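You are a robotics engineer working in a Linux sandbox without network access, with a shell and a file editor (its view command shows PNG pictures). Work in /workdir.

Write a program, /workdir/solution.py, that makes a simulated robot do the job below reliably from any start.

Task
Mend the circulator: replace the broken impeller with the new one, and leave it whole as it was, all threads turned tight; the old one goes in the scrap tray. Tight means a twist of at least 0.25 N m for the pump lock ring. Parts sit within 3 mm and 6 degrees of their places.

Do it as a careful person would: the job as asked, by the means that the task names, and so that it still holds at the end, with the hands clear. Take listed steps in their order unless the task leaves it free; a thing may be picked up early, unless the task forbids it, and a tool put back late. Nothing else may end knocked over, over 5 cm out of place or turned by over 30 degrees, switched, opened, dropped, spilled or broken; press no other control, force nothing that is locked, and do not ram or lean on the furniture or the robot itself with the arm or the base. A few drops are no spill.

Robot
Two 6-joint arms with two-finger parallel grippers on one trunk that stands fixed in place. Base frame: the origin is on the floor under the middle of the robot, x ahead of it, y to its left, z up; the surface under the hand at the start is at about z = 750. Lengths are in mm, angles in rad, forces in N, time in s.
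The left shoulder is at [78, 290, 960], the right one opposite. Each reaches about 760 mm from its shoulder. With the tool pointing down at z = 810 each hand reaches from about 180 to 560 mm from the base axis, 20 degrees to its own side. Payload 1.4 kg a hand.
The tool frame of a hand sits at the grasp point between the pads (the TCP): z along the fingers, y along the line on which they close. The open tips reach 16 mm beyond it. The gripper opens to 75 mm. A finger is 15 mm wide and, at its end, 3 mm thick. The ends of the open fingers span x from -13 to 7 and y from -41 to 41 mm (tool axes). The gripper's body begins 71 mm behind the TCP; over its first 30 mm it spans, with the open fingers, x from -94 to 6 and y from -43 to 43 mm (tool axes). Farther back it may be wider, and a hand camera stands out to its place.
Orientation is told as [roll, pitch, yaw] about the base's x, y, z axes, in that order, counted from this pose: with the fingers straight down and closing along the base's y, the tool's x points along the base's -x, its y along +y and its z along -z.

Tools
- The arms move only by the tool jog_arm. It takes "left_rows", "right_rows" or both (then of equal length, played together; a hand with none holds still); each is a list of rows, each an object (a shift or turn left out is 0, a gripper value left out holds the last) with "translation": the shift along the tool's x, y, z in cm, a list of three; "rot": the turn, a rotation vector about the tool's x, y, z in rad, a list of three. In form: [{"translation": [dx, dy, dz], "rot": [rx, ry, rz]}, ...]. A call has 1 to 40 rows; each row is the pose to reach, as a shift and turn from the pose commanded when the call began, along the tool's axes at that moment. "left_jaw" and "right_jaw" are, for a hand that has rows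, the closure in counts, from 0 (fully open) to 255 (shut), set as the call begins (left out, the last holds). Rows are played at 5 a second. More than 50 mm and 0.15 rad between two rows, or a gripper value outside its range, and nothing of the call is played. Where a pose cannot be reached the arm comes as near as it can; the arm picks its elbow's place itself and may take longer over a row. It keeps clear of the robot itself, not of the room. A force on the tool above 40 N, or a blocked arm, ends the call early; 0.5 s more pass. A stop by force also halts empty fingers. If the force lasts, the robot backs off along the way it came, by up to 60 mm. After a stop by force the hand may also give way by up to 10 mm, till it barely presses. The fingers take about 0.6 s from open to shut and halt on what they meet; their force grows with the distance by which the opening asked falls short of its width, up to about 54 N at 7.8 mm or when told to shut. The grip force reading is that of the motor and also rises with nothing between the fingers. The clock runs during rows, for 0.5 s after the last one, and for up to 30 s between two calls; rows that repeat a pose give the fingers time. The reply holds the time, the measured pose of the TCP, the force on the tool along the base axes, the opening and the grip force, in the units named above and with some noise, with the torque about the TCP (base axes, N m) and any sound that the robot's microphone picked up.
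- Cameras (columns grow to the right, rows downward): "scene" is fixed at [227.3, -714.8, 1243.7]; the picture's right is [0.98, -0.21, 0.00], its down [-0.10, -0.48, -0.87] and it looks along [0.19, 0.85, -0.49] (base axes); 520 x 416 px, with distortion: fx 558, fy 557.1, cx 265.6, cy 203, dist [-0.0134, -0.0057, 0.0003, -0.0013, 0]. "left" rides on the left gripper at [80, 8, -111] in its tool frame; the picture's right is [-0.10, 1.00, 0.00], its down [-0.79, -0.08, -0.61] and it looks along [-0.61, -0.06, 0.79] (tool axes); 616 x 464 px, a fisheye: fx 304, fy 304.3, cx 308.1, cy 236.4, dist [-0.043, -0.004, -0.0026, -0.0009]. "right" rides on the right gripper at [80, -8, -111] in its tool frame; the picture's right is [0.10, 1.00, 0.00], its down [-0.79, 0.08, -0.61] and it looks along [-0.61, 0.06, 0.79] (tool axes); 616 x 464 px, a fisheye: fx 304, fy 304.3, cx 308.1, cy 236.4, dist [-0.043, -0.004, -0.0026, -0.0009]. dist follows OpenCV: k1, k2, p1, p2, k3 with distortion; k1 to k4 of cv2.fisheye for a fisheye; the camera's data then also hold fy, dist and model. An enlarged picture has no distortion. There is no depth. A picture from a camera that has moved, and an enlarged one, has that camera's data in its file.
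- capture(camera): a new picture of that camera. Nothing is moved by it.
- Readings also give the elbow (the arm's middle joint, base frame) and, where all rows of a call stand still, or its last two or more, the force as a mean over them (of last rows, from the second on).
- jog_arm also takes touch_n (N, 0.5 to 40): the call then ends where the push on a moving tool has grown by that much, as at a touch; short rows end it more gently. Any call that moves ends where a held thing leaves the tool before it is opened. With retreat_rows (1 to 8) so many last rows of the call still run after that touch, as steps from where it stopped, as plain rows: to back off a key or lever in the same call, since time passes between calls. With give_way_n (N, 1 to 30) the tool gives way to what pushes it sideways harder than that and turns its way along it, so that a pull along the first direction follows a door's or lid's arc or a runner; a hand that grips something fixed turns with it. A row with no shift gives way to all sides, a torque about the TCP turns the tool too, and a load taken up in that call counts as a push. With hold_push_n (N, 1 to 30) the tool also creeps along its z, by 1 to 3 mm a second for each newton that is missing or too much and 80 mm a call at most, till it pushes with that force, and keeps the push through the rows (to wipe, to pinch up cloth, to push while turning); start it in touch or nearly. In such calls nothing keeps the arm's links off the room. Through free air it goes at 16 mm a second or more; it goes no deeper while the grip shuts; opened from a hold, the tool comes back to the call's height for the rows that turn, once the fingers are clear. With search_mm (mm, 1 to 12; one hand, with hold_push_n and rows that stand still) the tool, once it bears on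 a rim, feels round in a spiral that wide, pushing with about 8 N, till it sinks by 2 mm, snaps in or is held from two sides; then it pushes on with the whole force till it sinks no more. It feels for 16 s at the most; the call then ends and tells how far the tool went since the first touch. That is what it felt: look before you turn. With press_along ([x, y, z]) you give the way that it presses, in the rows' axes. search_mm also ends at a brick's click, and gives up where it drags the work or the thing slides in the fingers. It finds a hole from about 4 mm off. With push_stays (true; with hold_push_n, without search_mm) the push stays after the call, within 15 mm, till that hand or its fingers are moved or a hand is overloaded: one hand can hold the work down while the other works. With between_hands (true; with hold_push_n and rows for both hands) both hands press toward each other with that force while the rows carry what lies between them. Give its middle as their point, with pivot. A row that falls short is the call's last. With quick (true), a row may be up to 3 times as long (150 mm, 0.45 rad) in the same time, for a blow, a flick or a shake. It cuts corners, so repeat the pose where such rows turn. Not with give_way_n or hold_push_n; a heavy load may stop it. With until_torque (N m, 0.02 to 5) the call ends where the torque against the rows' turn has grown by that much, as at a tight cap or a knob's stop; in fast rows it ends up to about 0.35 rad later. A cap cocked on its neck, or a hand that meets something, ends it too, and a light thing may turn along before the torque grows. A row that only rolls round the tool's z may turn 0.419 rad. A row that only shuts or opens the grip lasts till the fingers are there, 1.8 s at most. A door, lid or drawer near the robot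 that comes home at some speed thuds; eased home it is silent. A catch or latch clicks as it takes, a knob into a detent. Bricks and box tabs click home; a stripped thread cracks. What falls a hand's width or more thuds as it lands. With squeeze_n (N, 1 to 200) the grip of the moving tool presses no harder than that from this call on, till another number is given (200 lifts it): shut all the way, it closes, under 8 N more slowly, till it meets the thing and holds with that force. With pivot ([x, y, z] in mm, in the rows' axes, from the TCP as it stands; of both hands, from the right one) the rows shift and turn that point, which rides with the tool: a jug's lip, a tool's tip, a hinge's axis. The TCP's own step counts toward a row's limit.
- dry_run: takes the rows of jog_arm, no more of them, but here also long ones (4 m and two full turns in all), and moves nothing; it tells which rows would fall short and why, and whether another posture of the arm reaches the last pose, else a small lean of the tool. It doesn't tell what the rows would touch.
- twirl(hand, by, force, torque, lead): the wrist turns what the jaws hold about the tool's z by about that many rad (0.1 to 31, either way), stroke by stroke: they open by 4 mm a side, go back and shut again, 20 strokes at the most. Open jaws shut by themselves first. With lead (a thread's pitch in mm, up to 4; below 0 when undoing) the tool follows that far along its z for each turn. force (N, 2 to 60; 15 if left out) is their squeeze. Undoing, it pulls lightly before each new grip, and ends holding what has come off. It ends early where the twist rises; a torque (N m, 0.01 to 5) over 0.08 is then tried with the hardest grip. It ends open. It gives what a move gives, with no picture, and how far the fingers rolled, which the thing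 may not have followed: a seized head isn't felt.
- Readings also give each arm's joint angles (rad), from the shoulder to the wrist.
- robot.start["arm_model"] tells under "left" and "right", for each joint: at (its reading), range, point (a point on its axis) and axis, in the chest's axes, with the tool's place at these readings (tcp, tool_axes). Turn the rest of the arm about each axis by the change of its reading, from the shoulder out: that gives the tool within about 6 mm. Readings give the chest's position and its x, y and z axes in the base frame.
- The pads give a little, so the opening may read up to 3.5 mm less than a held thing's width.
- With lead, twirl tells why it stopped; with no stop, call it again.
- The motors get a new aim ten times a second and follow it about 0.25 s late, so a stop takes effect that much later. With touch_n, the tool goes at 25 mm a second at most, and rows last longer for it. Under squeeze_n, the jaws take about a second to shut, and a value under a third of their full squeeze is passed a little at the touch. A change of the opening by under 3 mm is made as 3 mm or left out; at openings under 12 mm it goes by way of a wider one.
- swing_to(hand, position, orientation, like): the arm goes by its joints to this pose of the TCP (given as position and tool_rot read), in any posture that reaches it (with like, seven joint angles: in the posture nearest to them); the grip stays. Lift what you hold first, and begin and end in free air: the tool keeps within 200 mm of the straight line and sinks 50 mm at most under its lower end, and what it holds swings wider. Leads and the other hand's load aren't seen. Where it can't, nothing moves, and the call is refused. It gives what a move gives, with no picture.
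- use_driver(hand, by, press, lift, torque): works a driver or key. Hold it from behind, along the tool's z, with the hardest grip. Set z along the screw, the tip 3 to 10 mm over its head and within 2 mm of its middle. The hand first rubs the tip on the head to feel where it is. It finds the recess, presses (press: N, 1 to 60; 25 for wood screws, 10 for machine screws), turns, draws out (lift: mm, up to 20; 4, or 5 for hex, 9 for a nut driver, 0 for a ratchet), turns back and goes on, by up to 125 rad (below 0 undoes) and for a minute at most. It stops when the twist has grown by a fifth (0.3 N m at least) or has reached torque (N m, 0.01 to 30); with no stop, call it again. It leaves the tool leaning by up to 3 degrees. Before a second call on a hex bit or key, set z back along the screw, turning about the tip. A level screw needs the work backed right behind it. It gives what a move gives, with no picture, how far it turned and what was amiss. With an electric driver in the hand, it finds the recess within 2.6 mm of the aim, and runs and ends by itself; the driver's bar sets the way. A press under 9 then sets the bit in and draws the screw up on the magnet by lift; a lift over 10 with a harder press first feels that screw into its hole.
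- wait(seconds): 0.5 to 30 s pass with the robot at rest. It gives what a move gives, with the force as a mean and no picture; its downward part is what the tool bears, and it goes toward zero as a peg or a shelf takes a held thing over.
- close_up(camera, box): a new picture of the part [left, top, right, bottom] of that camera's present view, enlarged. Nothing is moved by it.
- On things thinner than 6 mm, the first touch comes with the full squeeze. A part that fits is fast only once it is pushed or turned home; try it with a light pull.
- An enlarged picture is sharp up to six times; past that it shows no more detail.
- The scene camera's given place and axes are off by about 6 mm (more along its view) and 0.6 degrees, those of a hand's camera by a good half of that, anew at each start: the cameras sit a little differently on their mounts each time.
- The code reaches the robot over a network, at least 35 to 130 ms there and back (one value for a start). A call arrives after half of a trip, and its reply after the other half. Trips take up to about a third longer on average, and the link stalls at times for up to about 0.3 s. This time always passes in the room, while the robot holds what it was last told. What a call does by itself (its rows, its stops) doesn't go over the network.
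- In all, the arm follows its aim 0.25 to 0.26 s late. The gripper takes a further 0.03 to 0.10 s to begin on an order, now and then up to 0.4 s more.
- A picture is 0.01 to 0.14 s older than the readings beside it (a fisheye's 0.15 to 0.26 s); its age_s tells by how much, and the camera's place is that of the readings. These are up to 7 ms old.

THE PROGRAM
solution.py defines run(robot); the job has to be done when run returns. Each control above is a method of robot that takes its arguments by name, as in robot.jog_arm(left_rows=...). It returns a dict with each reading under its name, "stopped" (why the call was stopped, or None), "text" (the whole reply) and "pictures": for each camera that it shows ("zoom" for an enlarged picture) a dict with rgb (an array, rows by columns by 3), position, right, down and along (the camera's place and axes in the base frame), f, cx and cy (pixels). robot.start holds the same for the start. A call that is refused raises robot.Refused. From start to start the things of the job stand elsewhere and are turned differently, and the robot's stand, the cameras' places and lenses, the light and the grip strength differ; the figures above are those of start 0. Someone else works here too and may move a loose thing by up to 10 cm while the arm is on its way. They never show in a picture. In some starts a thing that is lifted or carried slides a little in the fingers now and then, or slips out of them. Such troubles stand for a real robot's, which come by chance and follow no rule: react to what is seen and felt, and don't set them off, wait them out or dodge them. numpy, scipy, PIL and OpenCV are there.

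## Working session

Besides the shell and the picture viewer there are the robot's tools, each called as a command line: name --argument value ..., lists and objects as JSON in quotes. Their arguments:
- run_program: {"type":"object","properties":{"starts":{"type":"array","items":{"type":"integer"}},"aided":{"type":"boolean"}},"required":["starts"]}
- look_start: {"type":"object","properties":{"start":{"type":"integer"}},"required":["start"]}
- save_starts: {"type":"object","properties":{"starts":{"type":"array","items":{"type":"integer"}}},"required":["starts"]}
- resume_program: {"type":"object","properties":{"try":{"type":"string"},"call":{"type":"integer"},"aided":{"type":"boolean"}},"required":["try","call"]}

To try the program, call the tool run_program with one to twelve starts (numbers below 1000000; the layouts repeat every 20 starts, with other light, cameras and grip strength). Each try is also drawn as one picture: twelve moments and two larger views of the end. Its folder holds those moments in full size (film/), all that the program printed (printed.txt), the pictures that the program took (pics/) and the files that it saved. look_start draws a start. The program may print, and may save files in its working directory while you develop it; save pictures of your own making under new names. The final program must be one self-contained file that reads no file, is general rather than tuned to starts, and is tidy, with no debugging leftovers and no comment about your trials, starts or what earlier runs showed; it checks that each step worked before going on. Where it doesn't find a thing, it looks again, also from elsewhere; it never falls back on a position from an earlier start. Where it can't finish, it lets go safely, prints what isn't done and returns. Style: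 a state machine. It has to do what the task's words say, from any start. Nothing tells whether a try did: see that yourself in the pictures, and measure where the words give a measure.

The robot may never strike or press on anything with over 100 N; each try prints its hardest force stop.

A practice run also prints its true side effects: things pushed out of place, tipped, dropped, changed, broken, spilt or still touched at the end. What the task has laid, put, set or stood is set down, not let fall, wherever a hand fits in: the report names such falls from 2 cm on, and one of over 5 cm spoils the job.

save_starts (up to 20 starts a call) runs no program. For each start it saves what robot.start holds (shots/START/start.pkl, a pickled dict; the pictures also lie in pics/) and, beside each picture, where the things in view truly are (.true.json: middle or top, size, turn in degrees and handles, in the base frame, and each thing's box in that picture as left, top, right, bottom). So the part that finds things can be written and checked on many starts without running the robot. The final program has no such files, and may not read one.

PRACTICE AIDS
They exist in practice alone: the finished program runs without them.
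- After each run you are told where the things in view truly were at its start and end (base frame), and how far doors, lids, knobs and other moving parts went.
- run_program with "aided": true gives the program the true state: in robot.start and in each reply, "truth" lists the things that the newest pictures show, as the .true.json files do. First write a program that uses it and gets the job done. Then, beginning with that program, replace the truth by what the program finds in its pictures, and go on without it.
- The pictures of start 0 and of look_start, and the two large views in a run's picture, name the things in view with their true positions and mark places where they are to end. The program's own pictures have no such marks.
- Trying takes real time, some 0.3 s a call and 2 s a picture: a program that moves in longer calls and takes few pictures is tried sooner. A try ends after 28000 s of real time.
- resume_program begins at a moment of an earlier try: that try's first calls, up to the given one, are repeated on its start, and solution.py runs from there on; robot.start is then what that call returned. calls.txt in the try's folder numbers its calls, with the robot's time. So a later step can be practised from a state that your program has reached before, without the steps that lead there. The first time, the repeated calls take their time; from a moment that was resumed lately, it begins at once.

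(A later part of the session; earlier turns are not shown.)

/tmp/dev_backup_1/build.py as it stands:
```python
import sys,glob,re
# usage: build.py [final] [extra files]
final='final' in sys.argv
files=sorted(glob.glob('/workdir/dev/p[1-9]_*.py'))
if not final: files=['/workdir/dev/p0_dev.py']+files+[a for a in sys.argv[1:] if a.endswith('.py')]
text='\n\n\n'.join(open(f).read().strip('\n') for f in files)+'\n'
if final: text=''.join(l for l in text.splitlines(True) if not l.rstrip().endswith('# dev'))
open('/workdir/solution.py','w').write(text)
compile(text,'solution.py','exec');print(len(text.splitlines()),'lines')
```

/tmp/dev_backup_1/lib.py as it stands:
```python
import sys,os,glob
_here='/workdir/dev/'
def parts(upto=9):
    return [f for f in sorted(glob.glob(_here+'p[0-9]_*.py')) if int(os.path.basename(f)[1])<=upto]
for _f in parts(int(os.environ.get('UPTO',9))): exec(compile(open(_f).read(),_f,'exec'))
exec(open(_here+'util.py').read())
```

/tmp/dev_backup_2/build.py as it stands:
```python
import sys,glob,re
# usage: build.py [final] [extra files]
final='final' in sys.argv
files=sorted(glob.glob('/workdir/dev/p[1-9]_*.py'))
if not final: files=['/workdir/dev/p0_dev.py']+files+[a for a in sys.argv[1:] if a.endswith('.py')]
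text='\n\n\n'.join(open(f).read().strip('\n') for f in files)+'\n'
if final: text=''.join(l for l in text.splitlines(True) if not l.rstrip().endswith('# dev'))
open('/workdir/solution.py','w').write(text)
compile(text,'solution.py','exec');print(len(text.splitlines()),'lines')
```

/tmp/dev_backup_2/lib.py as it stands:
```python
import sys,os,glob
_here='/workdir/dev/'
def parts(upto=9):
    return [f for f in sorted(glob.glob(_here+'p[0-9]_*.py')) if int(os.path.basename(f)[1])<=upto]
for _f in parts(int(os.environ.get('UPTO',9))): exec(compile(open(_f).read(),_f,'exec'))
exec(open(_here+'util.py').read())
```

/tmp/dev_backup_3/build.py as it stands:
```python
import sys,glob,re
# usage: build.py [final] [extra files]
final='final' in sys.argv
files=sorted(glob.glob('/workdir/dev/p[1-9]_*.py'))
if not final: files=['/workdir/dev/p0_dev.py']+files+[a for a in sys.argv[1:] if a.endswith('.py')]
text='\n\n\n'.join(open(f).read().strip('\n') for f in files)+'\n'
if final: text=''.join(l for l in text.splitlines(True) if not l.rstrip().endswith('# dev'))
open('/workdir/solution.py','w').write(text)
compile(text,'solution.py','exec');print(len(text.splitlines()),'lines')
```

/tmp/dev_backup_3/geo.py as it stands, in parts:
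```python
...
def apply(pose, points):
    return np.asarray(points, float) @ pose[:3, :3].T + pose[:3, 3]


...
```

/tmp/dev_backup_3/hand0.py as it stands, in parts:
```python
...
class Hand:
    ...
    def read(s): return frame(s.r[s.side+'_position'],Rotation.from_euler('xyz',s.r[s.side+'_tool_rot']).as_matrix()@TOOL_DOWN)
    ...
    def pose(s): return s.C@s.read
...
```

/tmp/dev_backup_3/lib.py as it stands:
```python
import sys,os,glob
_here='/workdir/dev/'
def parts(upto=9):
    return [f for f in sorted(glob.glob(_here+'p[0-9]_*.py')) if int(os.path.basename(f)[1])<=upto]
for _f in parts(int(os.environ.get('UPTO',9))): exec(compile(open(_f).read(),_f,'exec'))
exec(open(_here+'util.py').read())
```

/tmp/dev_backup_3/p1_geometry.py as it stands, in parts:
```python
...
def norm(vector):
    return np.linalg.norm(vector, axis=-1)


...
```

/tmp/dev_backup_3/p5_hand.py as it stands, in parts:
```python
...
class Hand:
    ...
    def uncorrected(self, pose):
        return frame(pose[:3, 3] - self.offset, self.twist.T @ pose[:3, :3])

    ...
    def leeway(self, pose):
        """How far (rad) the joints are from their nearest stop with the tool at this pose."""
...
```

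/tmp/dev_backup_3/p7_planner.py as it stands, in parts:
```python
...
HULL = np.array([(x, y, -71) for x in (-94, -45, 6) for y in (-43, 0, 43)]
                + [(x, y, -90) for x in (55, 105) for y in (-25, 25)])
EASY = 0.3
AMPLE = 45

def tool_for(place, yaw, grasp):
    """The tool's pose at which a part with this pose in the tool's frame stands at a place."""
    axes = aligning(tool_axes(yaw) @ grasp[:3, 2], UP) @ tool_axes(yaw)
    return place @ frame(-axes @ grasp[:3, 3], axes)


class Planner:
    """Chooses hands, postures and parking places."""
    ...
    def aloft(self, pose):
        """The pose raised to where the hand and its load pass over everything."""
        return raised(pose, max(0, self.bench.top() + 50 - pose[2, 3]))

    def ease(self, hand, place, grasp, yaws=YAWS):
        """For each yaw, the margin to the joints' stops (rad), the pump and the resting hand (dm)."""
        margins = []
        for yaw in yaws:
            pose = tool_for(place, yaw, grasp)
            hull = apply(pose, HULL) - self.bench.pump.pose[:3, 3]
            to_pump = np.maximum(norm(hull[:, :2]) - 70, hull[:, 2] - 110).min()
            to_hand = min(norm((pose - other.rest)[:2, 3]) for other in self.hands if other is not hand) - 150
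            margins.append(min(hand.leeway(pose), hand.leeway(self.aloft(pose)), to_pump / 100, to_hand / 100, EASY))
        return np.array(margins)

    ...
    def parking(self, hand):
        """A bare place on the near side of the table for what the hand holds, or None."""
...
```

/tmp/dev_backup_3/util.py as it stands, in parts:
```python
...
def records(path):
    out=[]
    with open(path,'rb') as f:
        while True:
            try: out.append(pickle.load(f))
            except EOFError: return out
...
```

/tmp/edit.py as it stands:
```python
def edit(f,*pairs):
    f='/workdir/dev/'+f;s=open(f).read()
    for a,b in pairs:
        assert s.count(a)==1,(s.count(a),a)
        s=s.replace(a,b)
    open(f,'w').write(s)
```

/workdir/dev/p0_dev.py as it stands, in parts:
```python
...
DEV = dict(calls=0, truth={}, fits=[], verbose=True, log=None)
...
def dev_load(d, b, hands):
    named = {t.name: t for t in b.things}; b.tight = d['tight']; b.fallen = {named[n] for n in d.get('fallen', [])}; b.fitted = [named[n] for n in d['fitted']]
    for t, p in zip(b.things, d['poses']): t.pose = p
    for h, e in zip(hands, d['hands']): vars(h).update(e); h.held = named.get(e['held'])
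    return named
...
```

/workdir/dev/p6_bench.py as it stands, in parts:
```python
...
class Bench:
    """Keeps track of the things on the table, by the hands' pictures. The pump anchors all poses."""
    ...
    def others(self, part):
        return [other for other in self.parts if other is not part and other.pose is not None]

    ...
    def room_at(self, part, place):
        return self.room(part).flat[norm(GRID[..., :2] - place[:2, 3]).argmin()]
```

```bash
cd /workdir; cat > /tmp/t46.py <<'E'
exec(open('/workdir/dev/lib.py').read())
DEV['save']=False; DEV['log']=open('/dev/null','w')
for run in sorted(glob.glob('/workdir/runs/023_*')+glob.glob('/workdir/runs/021_*')):
    out=[]
    for d in records(run+'/states.pkl'):
        if d['state']!='PARK': continue
        b=Bench();hs=[Hand.__new__(Hand),Hand.__new__(Hand)];dev_load(d,b,hs)
        b.bare=np.unpackbits(d['bare'])[:b.bare.size].reshape(b.bare.shape)>0
        P=Planner(b,hs);h=hs[d['hand']=='right'];pl=P.parking(h)
        if pl is None: out.append('NONE');continue
        yaw=P.yaw(h,pl,h.grasp);hull=apply(h.uncorrected(tool_for(pl,yaw,h.grasp)),HULL);c=hull[hull[:,0].argmin()]
        out.append('%s %s lean%.1f at %s room %d yaw %.1f ease %.2f corner (%d,%d)'%(h.held.name[:5],h.side[0],d['lean'],pl[:2,3],b.room_at(h.held,pl),yaw,P.ease(h,pl,h.grasp).max(),c[0],c[2]))
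    print(run[-2:],b.pump.pose[:2,3].round(),' | '.join(out))
E
python3 /tmp/t46.py; cat > /tmp/ed3.py <<'E'
exec(open('/tmp/edit.py').read())
edit('p7_planner.py',
('''the margin to the joints' stops (rad), the pump and the resting hand (dm)."""''','''the least margin to the joints' stops (rad), the pump, the stand and the resting hand (dm)."""'''),
('''            to_hand = min(''','''            to_stand = ((apply(hand.uncorrected(pose), HULL) - STAND_EDGE) * [1, 0, 1])[:, ::2].max(1).min()
            to_hand = min('''),
('''            margins.append(min(hand.leeway(pose), hand.leeway(self.aloft(pose)), to_pump / 100, to_hand / 100, EASY))
''','''            clearance = min(to_pump, to_stand, to_hand) / 100
            margins.append(min(hand.leeway(pose), hand.leeway(self.aloft(pose)), clearance, EASY))
'''),
("EASY = 0.3\n","STAND_EDGE = (172, 835)\nEASY = 0.3\n"),
("((apply(hand.uncorrected(pose), HULL) - STAND_EDGE) * [1, 0, 1])[:, ::2].max(1).min()","(apply(hand.uncorrected(pose), HULL)[:, ::2] - STAND_EDGE).max(1).min()"))
E
python3 /tmp/ed3.py; echo; python3 /tmp/t46.py
```

```text
29 [481. -55.] lock  r lean0.3 at [332. -36.] room 76 yaw 1.2 ease 0.30 corner (255,822) | cover r lean0.3 at [320.  60.] room 60 yaw 0.0 ease 0.30 corner (186,835)
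30 [364.  94.] lock  l lean0.2 at [332. 360.] room 65 yaw 0.0 ease 0.30 corner (203,833) | cover l lean0.2 at [296. 252.] room 50 yaw 0.0 ease 0.30 corner (168,847)
31 [418.  10.] lock  l lean0.2 at [368. 144.] room 59 yaw 0.3 ease 0.30 corner (241,840) | cover l lean0.2 at [380. 312.] room 64 yaw 0.0 ease 0.30 corner (256,850)
32 [360.   2.] lock  l lean0.2 at [332. 264.] room 67 yaw 0.0 ease 0.30 corner (201,835) | cover l lean0.2 at [392. 348.] room 68 yaw 0.0 ease 0.30 corner (264,848)
33 [442.  42.] lock  l lean0.3 at [320. 120.] room 60 yaw 0.8 ease 0.30 corner (212,833) | cover l lean0.3 at [320. -36.] room 60 yaw -0.8 ease 0.30 corner (210,840)
34 [453.  64.] lock  l lean0.2 at [428. 312.] room 64 yaw 0.0 ease 0.30 corner (300,838) | cover l lean0.2 at [428. 228.] room 56 yaw 0.0 ease 0.30 corner (303,849)
36 [414.  18.] lock  l lean0.2 at [368. 168.] room 58 yaw 0.0 ease 0.30 corner (236,837) | cover l lean0.2 at [380. 312.] room 65 yaw 0.0 ease 0.30 corner (250,848)
37 [453. -46.] lock  r lean0.3 at [332.  36.] room 64 yaw 0.7 ease 0.30 corner (214,828) | cover r lean0.3 at [ 320. -108.] room 56 yaw -0.9 ease 0.30 corner (222,838)
38 [390.   4.] lock  l lean0.2 at [368. 276.] room 68 yaw 0.0 ease 0.30 corner (234,838) | cover l lean0.2 at [428. 360.] room 70 yaw 0.0 ease 0.30 corner (297,849)
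39 [426. -40.] lock  r lean0.2 at [ 356. -156.] room 45 yaw -0.5 ease 0.25 corner (230,840) | cover r lean0.2 at [368.  84.] room 52 yaw 0.2 ease 0.21 corner (240,850)
41 [480. 117.] lock  l lean0.2 at [380. 372.] room 67 yaw 0.0 ease 0.30 corner (252,835) | cover l lean0.2 at [476. 396.] room 60 yaw 0.0 ease 0.30 corner (349,847)
46 [428.   6.] lock  r lean0.2 at [296.  60.] room 64 yaw 1.1 ease 0.30 corner (206,833) | cover r lean0.2 at [ 464. -156.] room 71 yaw 0.0 ease 0.30 corner (330,850)
35 [336. -18.] lock  l lean0.2 at [320. 132.] room 64 yaw 0.0 ease 0.30 corner (185,842) | cover l lean0.2 at [332. 252.] room 65 yaw 0.0 ease 0.30 corner (201,854)
40 [450. -20.] lock  r lean0.3 at [320.  36.] room 64 yaw 1.2 ease 0.30 corner (245,824) | cover r lean0.3 at [320. -96.] room 60 yaw -0.7 ease 0.30 corner (206,839)
42 [458.  -7.] lock  r lean0.3 at [332.  60.] room 68 yaw 1.0 ease 0.30 corner (231,823) | cover r lean0.3 at [296. -24.] room 67 yaw 0.0 ease 0.30 corner (158,834)
43 [415. -16.] lock  r lean0.2 at [ 356. -156.] room 48 yaw -0.1 ease 0.30 corner (229,840) | cover r lean0.2 at [356. 108.] room 36 yaw 0.0 ease 0.10 corner (230,852)
44 [377.   5.] lock  l lean0.2 at [272. 120.] room 61 yaw 0.4 ease 0.30 corner (145,843) | cover l lean0.2 at [ 272. -120.] room 63 yaw -0.2 ease 0.30 corner (147,853)
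45 [490.  36.] lock  l lean0.5 at [344.  36.] room 88 yaw 0.0 ease 0.30 corner (201,804) | cover l lean0.4 at [356. 132.] room 66 yaw -0.2 ease 0.30 corner (219,825)
47 [392.  99.] lock  l lean0.2 at [320. 252.] room 64 yaw 0.0 ease 0.30 corner (194,841) | cover l lean0.2 at [332. 396.] room 64 yaw 0.0 ease 0.30 corner (208,853)
48 [398.  -1.] lock  l lean0.2 at [368. 288.] room 68 yaw 0.0 ease 0.30 corner (233,837) | cover l lean0.2 at [404. 384.] room 66 yaw 0.0 ease 0.30 corner (273,849)
49 [481. -53.] lock  r lean0.3 at [332. -36.] room 76 yaw 1.2 ease 0.30 corner (255,822) | cover r lean0.3 at [ 512. -204.] room 56 yaw 0.0 ease 0.30 corner (376,834)
50 [364.  94.] lock  l lean0.2 at [332. 372.] room 70 yaw 0.0 ease 0.30 corner (204,833) | cover l lean0.2 at [296. 240.] room 48 yaw 0.0 ease 0.30 corner (167,846)
53 [442.  42.] lock  l lean0.3 at [320. 120.] room 64 yaw 0.8 ease 0.30 corner (212,832) | cover l lean0.3 at [320. -60.] room 61 yaw -0.5 ease 0.30 corner (195,842)
55 [336. -18.] lock  l lean0.2 at [320. 132.] room 64 yaw 0.0 ease 0.30 corner (185,843) | cover l lean0.2 at [332. 252.] room 65 yaw 0.0 ease 0.30 corner (201,850)

29 [481. -55.] lock  r lean0.3 at [332. -36.] room 76 yaw 1.2 ease 0.30 corner (255,822) | cover r lean0.3 at [320.  60.] room 60 yaw 0.8 ease 0.30 corner (206,834)
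30 [364.  94.] lock  l lean0.2 at [332. 360.] room 65 yaw 0.0 ease 0.30 corner (203,833) | cover l lean0.2 at [308. 240.] room 46 yaw 0.9 ease 0.30 corner (202,845)
31 [418.  10.] lock  l lean0.2 at [368. 144.] room 59 yaw 0.3 ease 0.30 corner (241,840) | cover l lean0.2 at [380. 312.] room 64 yaw 0.0 ease 0.30 corner (256,850)
32 [360.   2.] lock  l lean0.2 at [332. 264.] room 67 yaw 0.0 ease 0.30 corner (201,835) | cover l lean0.2 at [392. 348.] room 68 yaw 0.0 ease 0.30 corner (264,848)
33 [442.  42.] lock  l lean0.3 at [320. 120.] room 60 yaw 0.8 ease 0.30 corner (212,833) | cover l lean0.3 at [320. -36.] room 60 yaw -0.8 ease 0.30 corner (210,840)
34 [453.  64.] lock  l lean0.2 at [428. 312.] room 64 yaw 0.0 ease 0.30 corner (300,838) | cover l lean0.2 at [428. 228.] room 56 yaw 0.0 ease 0.30 corner (303,849)
36 [414.  18.] lock  l lean0.2 at [368. 168.] room 58 yaw 0.0 ease 0.30 corner (236,837) | cover l lean0.2 at [380. 312.] room 65 yaw 0.0 ease 0.30 corner (250,848)
37 [453. -46.] lock  r lean0.3 at [332.  36.] room 64 yaw 0.7 ease 0.30 corner (214,828) | cover r lean0.3 at [ 320. -108.] room 56 yaw -0.9 ease 0.30 corner (222,838)
38 [390.   4.] lock  l lean0.2 at [368. 276.] room 68 yaw 0.0 ease 0.30 corner (234,838) | cover l lean0.2 at [428. 360.] room 70 yaw 0.0 ease 0.30 corner (297,849)
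39 [426. -40.] lock  r lean0.2 at [ 356. -156.] room 45 yaw -0.5 ease 0.25 corner (230,840) | cover r lean0.2 at [368.  84.] room 52 yaw 0.2 ease 0.21 corner (240,850)
41 [480. 117.] lock  l lean0.2 at [380. 372.] room 67 yaw 0.0 ease 0.30 corner (252,835) | cover l lean0.2 at [476. 396.] room 60 yaw 0.0 ease 0.30 corner (349,847)
46 [428.   6.] lock  r lean0.2 at [296.  60.] room 64 yaw 1.1 ease 0.30 corner (206,833) | cover r lean0.2 at [ 464. -156.] room 71 yaw 0.0 ease 0.30 corner (330,850)
35 [336. -18.] lock  l lean0.2 at [320. 168.] room 60 yaw -0.8 ease 0.30 corner (206,835) | cover l lean0.2 at [332. 252.] room 65 yaw 0.0 ease 0.30 corner (201,854)
40 [450. -20.] lock  r lean0.3 at [320.  36.] room 64 yaw 1.2 ease 0.30 corner (245,824) | cover r lean0.3 at [320. -96.] room 60 yaw -0.7 ease 0.30 corner (206,839)
42 [458.  -7.] lock  r lean0.3 at [332.  60.] room 68 yaw 1.0 ease 0.30 corner (231,823) | cover r lean0.3 at [296. -24.] room 67 yaw 1.2 ease 0.30 corner (215,836)
43 [415. -16.] lock  r lean0.2 at [ 356. -156.] room 48 yaw -0.1 ease 0.30 corner (229,840) | cover r lean0.2 at [356. 108.] room 36 yaw 0.0 ease 0.10 corner (230,852)
44 [377.   5.] lock  l lean0.2 at [272. 276.] room 65 yaw 1.2 ease 0.30 corner (203,843) | cover l lean0.2 at [ 272. -120.] room 63 yaw -1.2 ease 0.30 corner (201,849)
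45 [490.  36.] lock  l lean0.5 at [356.  96.] room 72 yaw -0.2 ease 0.30 corner (212,804) | cover l lean0.4 at [356. 132.] room 66 yaw -0.2 ease 0.30 corner (219,825)
47 [392.  99.] lock  l lean0.2 at [320. 252.] room 64 yaw 0.6 ease 0.30 corner (201,842) | cover l lean0.2 at [332. 396.] room 64 yaw 0.0 ease 0.30 corner (208,853)
48 [398.  -1.] lock  l lean0.2 at [368. 288.] room 68 yaw 0.0 ease 0.30 corner (233,837) | cover l lean0.2 at [404. 384.] room 66 yaw 0.0 ease 0.30 corner (273,849)
49 [481. -53.] lock  r lean0.3 at [332. -36.] room 76 yaw 1.2 ease 0.30 corner (255,822) | cover r lean0.3 at [ 512. -204.] room 56 yaw 0.0 ease 0.30 corner (376,834)
50 [364.  94.] lock  l lean0.2 at [332. 372.] room 70 yaw 0.0 ease 0.30 corner (204,833) | cover l lean0.2 at [296. 264.] room 48 yaw -0.9 ease 0.30 corner (205,850)
53 [442.  42.] lock  l lean0.3 at [320. 120.] room 64 yaw 0.8 ease 0.30 corner (212,832) | cover l lean0.3 at [320. -60.] room 61 yaw -0.7 ease 0.30 corner (205,841)
55 [336. -18.] lock  l lean0.2 at [320. 168.] room 60 yaw -0.8 ease 0.30 corner (205,835) | cover l lean0.2 at [332. 252.] room 65 yaw 0.0 ease 0.30 corner (201,850)
```

```bash
cd /workdir; cat > /tmp/ed4.py <<'E'
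exec(open('/tmp/edit.py').read())
edit('p7_planner.py',
("STAND_EDGE = (172, 835)","STAND_EDGE = (172, 838)"),
('''        """For each yaw, the least margin to the joints' stops (rad), the pump, the stand and the resting hand (dm)."""
        margins = []
''','''        """For each yaw, the least margin to the joints' stops (rad) and to all that is in the gripper's way (dm)."""
        bench, margins = self.bench, []
        bulks = [(bench.pump.pose, 70, 110)] + [(part.pose, 45, part.size[2]) for part in bench.others(hand.held)
                                                if norm((part.pose - place)[:2, 3]) > 25]
'''),
('''            hull = apply(pose, HULL) - self.bench.pump.pose[:3, 3]
            to_pump = np.maximum(norm(hull[:, :2]) - 70, hull[:, 2] - 110).min()
''','''            hull = apply(pose, HULL)
            to_things = min(np.maximum(norm(hull[:, :2] - at[:2, 3]) - radius, hull[:, 2] - at[2, 3] - height).min()
                            for at, radius, height in bulks)
'''),
("min(to_pump, to_stand, to_hand)","min(to_things, to_stand, to_hand)"))
E
python3 /tmp/ed4.py; sed -n 24,42p dev/p7_planner.py; time python3 /tmp/t46.py
```

```text
    def aloft(self, pose):
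        """The pose raised to where the hand and its load pass over everything."""
        return raised(pose, max(0, self.bench.top() + 50 - pose[2, 3]))

    def ease(self, hand, place, grasp, yaws=YAWS):
        """For each yaw, the least margin to the joints' stops (rad) and to all that is in the gripper's way (dm)."""
        bench, margins = self.bench, []
        bulks = [(bench.pump.pose, 70, 110)] + [(part.pose, 45, part.size[2]) for part in bench.others(hand.held)
                                                if norm((part.pose - place)[:2, 3]) > 25]
        for yaw in yaws:
            pose = tool_for(place, yaw, grasp)
            hull = apply(pose, HULL)
            to_things = min(np.maximum(norm(hull[:, :2] - at[:2, 3]) - radius, hull[:, 2] - at[2, 3] - height).min()
                            for at, radius, height in bulks)
            to_stand = (apply(hand.uncorrected(pose), HULL)[:, ::2] - STAND_EDGE).max(1).min()
            to_hand = min(norm((pose - other.rest)[:2, 3]) for other in self.hands if other is not hand) - 150
            clearance = min(to_things, to_stand, to_hand) / 100
            margins.append(min(hand.leeway(pose), hand.leeway(self.aloft(pose)), clearance, EASY))
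        return np.array(margins)
29 [481. -55.] lock  r lean0.3 at [332. -36.] room 76 yaw 1.2 ease 0.30 corner (255,822) | cover r lean0.3 at [320.  60.] room 60 yaw 0.8 ease 0.30 corner (206,834)
30 [364.  94.] lock  l lean0.2 at [332. 360.] room 65 yaw 0.0 ease 0.30 corner (203,833) | cover l lean0.2 at [308. 240.] room 46 yaw 0.9 ease 0.30 corner (202,845)
31 [418.  10.] lock  l lean0.2 at [368. 144.] room 59 yaw 0.3 ease 0.30 corner (241,840) | cover l lean0.2 at [380. 312.] room 64 yaw 0.0 ease 0.30 corner (256,850)
32 [360.   2.] lock  l lean0.2 at [332. 264.] room 67 yaw 0.0 ease 0.30 corner (201,835) | cover l lean0.2 at [392. 348.] room 68 yaw 0.0 ease 0.30 corner (264,848)
33 [442.  42.] lock  l lean0.3 at [320. 120.] room 60 yaw 0.8 ease 0.30 corner (212,833) | cover l lean0.3 at [320. -36.] room 60 yaw -0.8 ease 0.30 corner (210,840)
34 [453.  64.] lock  l lean0.2 at [428. 312.] room 64 yaw 0.0 ease 0.30 corner (300,838) | cover l lean0.2 at [428. 228.] room 56 yaw 0.0 ease 0.30 corner (303,849)
36 [414.  18.] lock  l lean0.2 at [368. 168.] room 58 yaw 0.0 ease 0.30 corner (236,837) | cover l lean0.2 at [380. 312.] room 65 yaw 0.0 ease 0.30 corner (250,848)
37 [453. -46.] lock  r lean0.3 at [332.  36.] room 64 yaw 0.7 ease 0.30 corner (214,828) | cover r lean0.3 at [ 320. -108.] room 56 yaw -0.9 ease 0.30 corner (222,838)
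38 [390.   4.] lock  l lean0.2 at [368. 276.] room 68 yaw 0.0 ease 0.30 corner (234,838) | cover l lean0.2 at [428. 360.] room 70 yaw 0.0 ease 0.30 corner (297,849)
39 [426. -40.] lock  r lean0.2 at [ 356. -156.] room 45 yaw -0.5 ease 0.25 corner (230,840) | cover r lean0.2 at [368.  84.] room 52 yaw 0.2 ease 0.21 corner (240,850)
41 [480. 117.] lock  l lean0.2 at [380. 372.] room 67 yaw 0.0 ease 0.30 corner (252,835) | cover l lean0.2 at [476. 396.] room 60 yaw 0.0 ease 0.30 corner (349,847)
46 [428.   6.] lock  r lean0.2 at [296.  60.] room 64 yaw 1.1 ease 0.30 corner (206,833) | cover r lean0.2 at [ 464. -156.] room 71 yaw 0.0 ease 0.30 corner (330,850)
35 [336. -18.] lock  l lean0.2 at [320. 168.] room 60 yaw -0.8 ease 0.30 corner (206,835) | cover l lean0.2 at [332. 252.] room 65 yaw 0.0 ease 0.30 corner (201,854)
40 [450. -20.] lock  r lean0.3 at [320.  36.] room 64 yaw 1.2 ease 0.30 corner (245,824) | cover r lean0.3 at [320. -96.] room 60 yaw -0.7 ease 0.30 corner (206,839)
42 [458.  -7.] lock  r lean0.3 at [332.  60.] room 68 yaw 1.0 ease 0.30 corner (231,823) | cover r lean0.3 at [296. -24.] room 67 yaw 1.2 ease 0.30 corner (215,836)
43 [415. -16.] lock  r lean0.2 at [ 356. -156.] room 48 yaw -0.1 ease 0.30 corner (229,840) | cover r lean0.2 at [356. 108.] room 36 yaw 0.0 ease 0.10 corner (230,852)
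44 [377.   5.] lock  l lean0.2 at [272. 276.] room 65 yaw 1.2 ease 0.30 corner (203,843) | cover l lean0.2 at [ 272. -120.] room 63 yaw -1.2 ease 0.30 corner (201,849)
45 [490.  36.] lock  l lean0.5 at [356.  96.] room 72 yaw -0.2 ease 0.30 corner (212,804) | cover l lean0.4 at [356. 132.] room 66 yaw -0.2 ease 0.30 corner (219,825)
47 [392.  99.] lock  l lean0.2 at [320. 252.] room 64 yaw 0.6 ease 0.30 corner (201,842) | cover l lean0.2 at [332. 396.] room 64 yaw 0.0 ease 0.30 corner (208,853)
48 [398.  -1.] lock  l lean0.2 at [368. 288.] room 68 yaw 0.0 ease 0.30 corner (233,837) | cover l lean0.2 at [404. 384.] room 66 yaw 0.0 ease 0.30 corner (273,849)
49 [481. -53.] lock  r lean0.3 at [332. -36.] room 76 yaw 1.2 ease 0.30 corner (255,822) | cover r lean0.3 at [ 512. -204.] room 56 yaw 0.0 ease 0.30 corner (376,834)
50 [364.  94.] lock  l lean0.2 at [332. 372.] room 70 yaw 0.0 ease 0.30 corner (204,833) | cover l lean0.2 at [296. 264.] room 48 yaw -0.9 ease 0.30 corner (205,850)
53 [442.  42.] lock  l lean0.3 at [320. 120.] room 64 yaw 0.8 ease 0.30 corner (212,832) | cover l lean0.3 at [320. -60.] room 61 yaw -0.7 ease 0.30 corner (205,841)
55 [336. -18.] lock  l lean0.2 at [320. 168.] room 60 yaw -0.8 ease 0.30 corner (205,835) | cover l lean0.2 at [332. 252.] room 65 yaw 0.0 ease 0.30 corner (201,850)
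real	1m17.585s
user	1m17.256s
sys	0m0.498s
```

```bash
cd /workdir; cat > /tmp/ed5.py <<'E'
exec(open('/tmp/edit.py').read())
edit('p7_planner.py',
('''        bench, margins = self.bench, []
        bulks = [(bench.pump.pose, 70, 110)] + [(part.pose, 45, part.size[2]) for part in bench.others(hand.held)
                                                if norm((part.pose - place)[:2, 3]) > 25]
''','''        margins = []
'''),
('''            hull = apply(pose, HULL)
            to_things = min(np.maximum(norm(hull[:, :2] - at[:2, 3]) - radius, hull[:, 2] - at[2, 3] - height).min()
                            for at, radius, height in bulks)
''','''            hull = apply(pose, HULL) - self.bench.pump.pose[:3, 3]
            to_pump = np.maximum(norm(hull[:, :2]) - 70, hull[:, 2] - 110).min()
'''),
("min(to_things, to_stand, to_hand)","min(to_pump, to_stand, to_hand)"))
E
python3 /tmp/ed5.py; python3 dev/build.py; cp -r dev /tmp/dev_backup_4
```

```text
1470 lines
```

run_program --starts '[100,101,102,103,104,105,106,107,108,109,110,111]' --aided true

```text
start 100: the program ran to its end; ended at 726 s after 433 calls; force stops 0; side effects: none; picture: runs/028_start100/film.png
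truly, at the start (base frame, mm): circulator motor middle [446.0, -18.0, 792.0], turned -93.0 degrees; new impeller middle [429.0, 208.0, 772.0], turned 146.0 degrees; pump cover middle [446.0, -18.0, 841.0], turned -93.0 degrees; pump lock ring middle [446.0, -18.0, 828.0], turned -93.0 degrees; scrap top [438.0, -187.0, 754.0], turned -84.0 degrees; scrap tray middle [438.0, -187.0, 764.0], turned -84.0 degrees; impeller board middle [414.0, 181.0, 755.0], turned -79.0 degrees; circulator leaflet middle [638.0, 35.0, 883.0], turned -85.0 degrees
truly, at the end (base frame, mm): circulator motor middle [446.0, -18.0, 792.0], turned -94.0 degrees; new impeller middle [446.0, -18.0, 828.0], turned 141.0 degrees; pump cover middle [446.0, -18.0, 841.0], turned -99.0 degrees; pump lock ring middle [446.0, -18.0, 828.0], turned 11.0 degrees; broken impeller middle [438.0, -188.0, 768.0], turned -94.0 degrees; scrap top [438.0, -187.0, 754.0], turned -84.0 degrees; impeller board middle [414.0, 181.0, 755.0], turned -79.0 degrees; scrap tray middle [438.0, -187.0, 764.0], turned -84.0 degrees
truly, parts that move: pizza box left lid wing turns from 90 (shut) to 0 (open) degrees: 0 at the start, 0 to 0 on the way, 0 at the end; pizza box lid flap turns from 90 (shut) to 0 (open) degrees: 0 at the start, 0 to 0 on the way, 0 at the end
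The circulator has its new impeller and is tight; the old one is in the scrap tray.

start 101: the program ran to its end; ended at 669 s after 388 calls; force stops 0; side effects: none; picture: runs/028_start101/film.png
truly, at the start (base frame, mm): circulator motor middle [476.0, 116.0, 792.0], turned -83.0 degrees; new impeller middle [459.0, 281.0, 772.0], turned 75.0 degrees; pump cover middle [476.0, 116.0, 841.0], turned -83.0 degrees; pump lock ring middle [476.0, 116.0, 828.0], turned -83.0 degrees; scrap top [416.0, -70.0, 754.0], turned -90.0 degrees; impeller board middle [472.0, 269.0, 755.0], turned -86.0 degrees; scrap tray middle [416.0, -70.0, 764.0], turned -90.0 degrees; circulator leaflet middle [719.0, 166.0, 883.0], turned -94.0 degrees
truly, at the end (base frame, mm): circulator motor middle [476.0, 116.0, 792.0], turned -83.0 degrees; new impeller middle [477.0, 117.0, 828.0], turned 74.0 degrees; pump cover middle [476.0, 116.0, 841.0], turned -76.0 degrees; pump lock ring middle [476.0, 116.0, 828.0], turned 0.0 degrees; broken impeller middle [423.0, -69.0, 768.0], turned -122.0 degrees; scrap top [416.0, -70.0, 754.0], turned -90.0 degrees; impeller board middle [472.0, 269.0, 755.0], turned -86.0 degrees; scrap tray middle [416.0, -70.0, 764.0], turned -90.0 degrees
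truly, parts that move: pizza box lid flap turns from 90 (shut) to 0 (open) degrees: 0 at the start, 0 to 0 on the way, 0 at the end
The circulator has its new impeller and is tight; the old one is in the scrap tray.

start 102: the program ran to its end; ended at 752 s after 451 calls; force stops 0; side effects: none; picture: runs/028_start102/film.png
truly, at the start (base frame, mm): circulator motor middle [453.0, -13.0, 792.0], turned -97.0 degrees; new impeller middle [384.0, 154.0, 772.0], turned -23.0 degrees; pump cover middle [453.0, -13.0, 841.0], turned -97.0 degrees; pump lock ring middle [453.0, -13.0, 828.0], turned -97.0 degrees; scrap top [398.0, -193.0, 754.0], turned -80.0 degrees; scrap tray middle [398.0, -193.0, 764.0], turned -80.0 degrees; impeller board middle [369.0, 170.0, 755.0], turned -108.0 degrees; circulator leaflet middle [630.0, 10.0, 883.0], turned -90.0 degrees
truly, at the end (base frame, mm): circulator motor middle [453.0, -12.0, 792.0], turned -97.0 degrees; new impeller middle [452.0, -12.0, 828.0], turned -58.0 degrees; pump cover middle [452.0, -12.0, 841.0], turned -98.0 degrees; pump lock ring middle [453.0, -12.0, 828.0], turned 0.0 degrees; broken impeller middle [398.0, -195.0, 768.0], turned -97.0 degrees; scrap top [398.0, -193.0, 754.0], turned -80.0 degrees; impeller board middle [369.0, 170.0, 755.0], turned -108.0 degrees; scrap tray middle [398.0, -193.0, 764.0], turned -80.0 degrees
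truly, parts that move: pizza box back wall turns from 90 (shut) to 0 (open) degrees: -0 at the start, -0 to -0 on the way, -0 at the end
The circulator has its new impeller and is tight; the old one is in the scrap tray.

start 103: the program ran to its end; ended at 653 s after 385 calls; force stops 0; side effects: none; picture: runs/028_start103/film.png
truly, at the start (base frame, mm): circulator motor middle [415.0, -14.0, 792.0], turned -83.0 degrees; new impeller middle [452.0, 173.0, 772.0], turned -102.0 degrees; pump cover middle [415.0, -14.0, 841.0], turned -83.0 degrees; pump lock ring middle [415.0, -14.0, 828.0], turned -83.0 degrees; scrap top [477.0, -192.0, 754.0], turned -89.0 degrees; scrap tray middle [477.0, -192.0, 764.0], turned -89.0 degrees; impeller board middle [469.0, 170.0, 755.0], turned -91.0 degrees; circulator leaflet middle [684.0, 131.0, 883.0], turned -83.0 degrees
truly, at the end (base frame, mm): circulator motor middle [415.0, -14.0, 792.0], turned -83.0 degrees; new impeller middle [414.0, -14.0, 828.0], turned -102.0 degrees; pump cover middle [415.0, -14.0, 841.0], turned -71.0 degrees; pump lock ring middle [415.0, -14.0, 828.0], turned -43.0 degrees; broken impeller middle [480.0, -195.0, 768.0], turned -83.0 degrees; scrap top [477.0, -192.0, 754.0], turned -89.0 degrees; scrap tray middle [477.0, -192.0, 764.0], turned -89.0 degrees; impeller board middle [469.0, 170.0, 755.0], turned -91.0 degrees
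truly, parts that move: pizza box left lid wing turns from 90 (shut) to 0 (open) degrees: 0 at the start, 0 to 0 on the way, 0 at the end
TAKE: the lock ring has moved
The circulator has its new impeller and is tight; the old one is in the scrap tray.

start 104: the program ran to its end; ended at 688 s after 393 calls; force stops 0; side effects: none; picture: runs/028_start104/film.png
truly, at the start (base frame, mm): circulator motor middle [373.0, 4.0, 792.0], turned -97.0 degrees; new impeller middle [374.0, 192.0, 772.0], turned -93.0 degrees; pump cover middle [373.0, 4.0, 841.0], turned -97.0 degrees; pump lock ring middle [373.0, 4.0, 828.0], turned -97.0 degrees; scrap top [420.0, -193.0, 754.0], turned -82.0 degrees; impeller board middle [374.0, 192.0, 755.0], turned -93.0 degrees; scrap tray middle [420.0, -193.0, 764.0], turned -82.0 degrees; circulator leaflet middle [632.0, 67.0, 883.0], turned -88.0 degrees
truly, at the end (base frame, mm): circulator motor middle [373.0, 4.0, 792.0], turned -98.0 degrees; new impeller middle [373.0, 4.0, 828.0], turned -96.0 degrees; pump cover middle [373.0, 4.0, 841.0], turned 39.0 degrees; pump lock ring middle [373.0, 4.0, 828.0], turned 48.0 degrees; broken impeller middle [424.0, -192.0, 768.0], turned -97.0 degrees; scrap top [420.0, -193.0, 754.0], turned -82.0 degrees; impeller board middle [374.0, 192.0, 755.0], turned -93.0 degrees; scrap tray middle [420.0, -193.0, 764.0], turned -82.0 degrees
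The circulator has its new impeller and is tight; the old one is in the scrap tray.

start 105: the program ran to its end; ended at 816 s after 492 calls; force stops 0; side effects: none; picture: runs/028_start105/film.png
truly, at the start (base frame, mm): circulator motor middle [486.0, 34.0, 792.0], turned -87.0 degrees; new impeller middle [428.0, 236.0, 772.0], turned -77.0 degrees; pump cover middle [486.0, 34.0, 841.0], turned -87.0 degrees; pump lock ring middle [486.0, 34.0, 828.0], turned -87.0 degrees; scrap top [384.0, -154.0, 754.0], turned -89.0 degrees; impeller board middle [428.0, 236.0, 755.0], turned -77.0 degrees; scrap tray middle [384.0, -154.0, 764.0], turned -89.0 degrees; circulator leaflet middle [679.0, 73.0, 883.0], turned -93.0 degrees
truly, at the end (base frame, mm): circulator motor middle [486.0, 34.0, 792.0], turned -87.0 degrees; new impeller middle [486.0, 34.0, 828.0], turned -77.0 degrees; pump cover middle [486.0, 34.0, 841.0], turned -8.0 degrees; pump lock ring middle [486.0, 34.0, 828.0], turned -13.0 degrees; broken impeller middle [384.0, -156.0, 768.0], turned -93.0 degrees; scrap top [384.0, -154.0, 754.0], turned -89.0 degrees; impeller board middle [428.0, 236.0, 755.0], turned -77.0 degrees; scrap tray middle [384.0, -154.0, 764.0], turned -89.0 degrees
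TAKE: the cover is not where it was
The circulator has its new impeller and is tight; the old one is in the scrap tray.

start 106: the program ran to its end; ended at 715 s after 408 calls; force stops 0; side effects: none; picture: runs/028_start106/film.png
truly, at the start (base frame, mm): circulator motor middle [424.0, -1.0, 792.0], turned -97.0 degrees; new impeller middle [373.0, 179.0, 772.0], turned -132.0 degrees; pump cover middle [424.0, -1.0, 841.0], turned -97.0 degrees; pump lock ring middle [424.0, -1.0, 828.0], turned -97.0 degrees; scrap top [315.0, -186.0, 754.0], turned -82.0 degrees; scrap tray middle [315.0, -186.0, 764.0], turned -82.0 degrees; impeller board middle [362.0, 160.0, 755.0], turned -97.0 degrees; circulator leaflet middle [626.0, 55.0, 883.0], turned -89.0 degrees
truly, at the end (base frame, mm): circulator motor middle [424.0, -1.0, 792.0], turned -97.0 degrees; new impeller middle [424.0, -1.0, 828.0], turned -132.0 degrees; pump cover middle [425.0, -1.0, 841.0], turned -97.0 degrees; pump lock ring middle [424.0, -1.0, 828.0], turned 100.0 degrees; broken impeller middle [316.0, -190.0, 768.0], turned -51.0 degrees; scrap top [315.0, -186.0, 754.0], turned -82.0 degrees; scrap tray middle [315.0, -186.0, 764.0], turned -82.0 degrees; impeller board middle [362.0, 160.0, 755.0], turned -97.0 degrees
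truly, parts that move: pizza box left lid wing turns from 90 (shut) to 0 (open) degrees: 0 at the start, 0 to 0 on the way, 0 at the end; pizza box lid turns from 90 (shut) to 0 (open) degrees: 0 at the start, 0 to 0 on the way, 0 at the end; pizza box left back ear turns from 90 (shut) to 0 (open) degrees: 0 at the start, 0 to 0 on the way, 0 at the end
The circulator has its new impeller and is tight; the old one is in the scrap tray.

start 107: the program ran to its end; ended at 649 s after 369 calls; force stops 0; side effects: none; picture: runs/028_start107/film.png
truly, at the start (base frame, mm): circulator motor middle [387.0, 99.0, 792.0], turned -97.0 degrees; new impeller middle [425.0, 302.0, 772.0], turned -76.0 degrees; pump cover middle [387.0, 99.0, 841.0], turned -97.0 degrees; pump lock ring middle [387.0, 99.0, 828.0], turned -97.0 degrees; scrap top [401.0, -86.0, 754.0], turned -83.0 degrees; impeller board middle [425.0, 302.0, 755.0], turned -76.0 degrees; scrap tray middle [401.0, -86.0, 764.0], turned -83.0 degrees; circulator leaflet middle [645.0, 142.0, 883.0], turned -104.0 degrees
truly, at the end (base frame, mm): circulator motor middle [387.0, 99.0, 792.0], turned -97.0 degrees; new impeller middle [387.0, 99.0, 828.0], turned -76.0 degrees; pump cover middle [387.0, 98.0, 841.0], turned -97.0 degrees; pump lock ring middle [387.0, 99.0, 828.0], turned 33.0 degrees; broken impeller middle [404.0, -86.0, 768.0], turned -120.0 degrees; scrap top [401.0, -85.0, 754.0], turned -83.0 degrees; impeller board middle [425.0, 302.0, 755.0], turned -76.0 degrees; scrap tray middle [401.0, -85.0, 764.0], turned -83.0 degrees
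The circulator has its new impeller and is tight; the old one is in the scrap tray.

start 108: the program ran to its end; ended at 675 s after 400 calls; force stops 0; side effects: none; picture: runs/028_start108/film.png
truly, at the start (base frame, mm): circulator motor middle [393.0, 3.0, 792.0], turned -85.0 degrees; new impeller middle [465.0, 189.0, 772.0], turned -93.0 degrees; pump cover middle [393.0, 3.0, 841.0], turned -85.0 degrees; pump lock ring middle [393.0, 3.0, 828.0], turned -85.0 degrees; scrap top [471.0, -189.0, 754.0], turned -105.0 degrees; impeller board middle [465.0, 189.0, 755.0], turned -93.0 degrees; scrap tray middle [471.0, -189.0, 764.0], turned -105.0 degrees
truly, at the end (base frame, mm): circulator motor middle [389.0, 0.0, 792.0], turned -82.0 degrees; new impeller middle [389.0, 0.0, 828.0], turned -95.0 degrees; pump cover middle [389.0, 0.0, 841.0], turned -43.0 degrees; pump lock ring middle [389.0, 0.0, 828.0], turned 89.0 degrees; broken impeller middle [473.0, -189.0, 768.0], turned -78.0 degrees; scrap top [471.0, -189.0, 754.0], turned -105.0 degrees; scrap tray middle [471.0, -189.0, 764.0], turned -105.0 degrees; impeller board middle [465.0, 189.0, 755.0], turned -93.0 degrees
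truly, parts that move: pizza box lid flap turns from 90 (shut) to 0 (open) degrees: 0 at the start, 0 to 0 on the way, 0 at the end; pizza box lid turns from 90 (shut) to 0 (open) degrees: 0 at the start, 0 to 0 on the way, 0 at the end; pizza box left lid wing turns from 90 (shut) to 0 (open) degrees: 0 at the start, 0 to 0 on the way, 0 at the end
The circulator has its new impeller and is tight; the old one is in the scrap tray.

start 109: the program ran to its end; ended at 769 s after 459 calls; force stops 0; side effects: none; picture: runs/028_start109/film.png
truly, at the start (base frame, mm): circulator motor middle [477.0, -56.0, 792.0], turned -75.0 degrees; new impeller middle [421.0, 129.0, 772.0], turned -90.0 degrees; pump cover middle [477.0, -56.0, 841.0], turned -75.0 degrees; pump lock ring middle [477.0, -56.0, 828.0], turned -75.0 degrees; scrap top [373.0, -228.0, 754.0], turned -90.0 degrees; impeller board middle [421.0, 129.0, 755.0], turned -90.0 degrees; scrap tray middle [373.0, -228.0, 764.0], turned -90.0 degrees; circulator leaflet middle [685.0, -32.0, 883.0], turned -92.0 degrees
truly, at the end (base frame, mm): circulator motor middle [477.0, -56.0, 792.0], turned -75.0 degrees; new impeller middle [477.0, -56.0, 828.0], turned -113.0 degrees; pump cover middle [477.0, -56.0, 841.0], turned -76.0 degrees; pump lock ring middle [477.0, -56.0, 828.0], turned 41.0 degrees; broken impeller middle [371.0, -229.0, 768.0], turned -75.0 degrees; scrap top [373.0, -228.0, 754.0], turned -90.0 degrees; scrap tray middle [373.0, -228.0, 764.0], turned -90.0 degrees; impeller board middle [421.0, 129.0, 755.0], turned -90.0 degrees
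truly, parts that move: pizza box left lid wing turns from 90 (shut) to 0 (open) degrees: 0 at the start, 0 to 0 on the way, 0 at the end; pizza box lid flap turns from 90 (shut) to 0 (open) degrees: 0 at the start, 0 to 0 on the way, 0 at the end
TAKE: the cover has moved
The circulator has its new impeller and is tight; the old one is in the scrap tray.

start 110: the program ran to its end; ended at 659 s after 372 calls; force stops 0; side effects: none; picture: runs/028_start110/film.png
truly, at the start (base frame, mm): circulator motor middle [358.0, 92.0, 792.0], turned -77.0 degrees; new impeller middle [398.0, 253.0, 772.0], turned 153.0 degrees; pump cover middle [358.0, 92.0, 841.0], turned -77.0 degrees; pump lock ring middle [358.0, 92.0, 828.0], turned -77.0 degrees; scrap top [359.0, -96.0, 754.0], turned -86.0 degrees; scrap tray middle [359.0, -96.0, 764.0], turned -86.0 degrees; impeller board middle [421.0, 271.0, 755.0], turned -106.0 degrees; circulator leaflet middle [640.0, 117.0, 883.0], turned -88.0 degrees
truly, at the end (base frame, mm): circulator motor middle [358.0, 92.0, 792.0], turned -77.0 degrees; new impeller middle [357.0, 92.0, 828.0], turned 152.0 degrees; pump cover middle [357.0, 92.0, 841.0], turned 37.0 degrees; pump lock ring middle [358.0, 92.0, 828.0], turned 13.0 degrees; broken impeller middle [359.0, -98.0, 768.0], turned -74.0 degrees; scrap top [359.0, -96.0, 754.0], turned -86.0 degrees; impeller board middle [421.0, 271.0, 755.0], turned -106.0 degrees; scrap tray middle [359.0, -96.0, 764.0], turned -86.0 degrees
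The circulator has its new impeller and is tight; the old one is in the scrap tray.

start 111: the program ran to its end; ended at 673 s after 401 calls; force stops 0; side effects: none; picture: runs/028_start111/film.png
truly, at the start (base frame, mm): circulator motor middle [416.0, 9.0, 792.0], turned -76.0 degrees; new impeller middle [470.0, 211.0, 772.0], turned -88.0 degrees; pump cover middle [416.0, 9.0, 841.0], turned -76.0 degrees; pump lock ring middle [416.0, 9.0, 828.0], turned -76.0 degrees; scrap top [436.0, -190.0, 754.0], turned -94.0 degrees; scrap tray middle [436.0, -190.0, 764.0], turned -94.0 degrees; impeller board middle [470.0, 211.0, 755.0], turned -88.0 degrees; circulator leaflet middle [685.0, 68.0, 883.0], turned -84.0 degrees
truly, at the end (base frame, mm): circulator motor middle [415.0, 8.0, 792.0], turned -75.0 degrees; new impeller middle [415.0, 9.0, 828.0], turned -88.0 degrees; pump cover middle [414.0, 9.0, 841.0], turned -76.0 degrees; pump lock ring middle [415.0, 8.0, 828.0], turned 91.0 degrees; broken impeller middle [438.0, -193.0, 768.0], turned -75.0 degrees; scrap top [436.0, -190.0, 754.0], turned -94.0 degrees; scrap tray middle [436.0, -190.0, 764.0], turned -94.0 degrees; impeller board middle [470.0, 211.0, 755.0], turned -88.0 degrees
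truly, parts that move: pizza box lid flap turns from 90 (shut) to 0 (open) degrees: 0 at the start, 0 to 0 on the way, 0 at the end; pizza box lid turns from 90 (shut) to 0 (open) degrees: 0 at the start, 0 to 0 on the way, 0 at the end; pizza box left lid wing turns from 90 (shut) to 0 (open) degrees: 0 at the start, 0 to 0 on the way, 0 at the end
The circulator has its new impeller and is tight; the old one is in the scrap tray.
```

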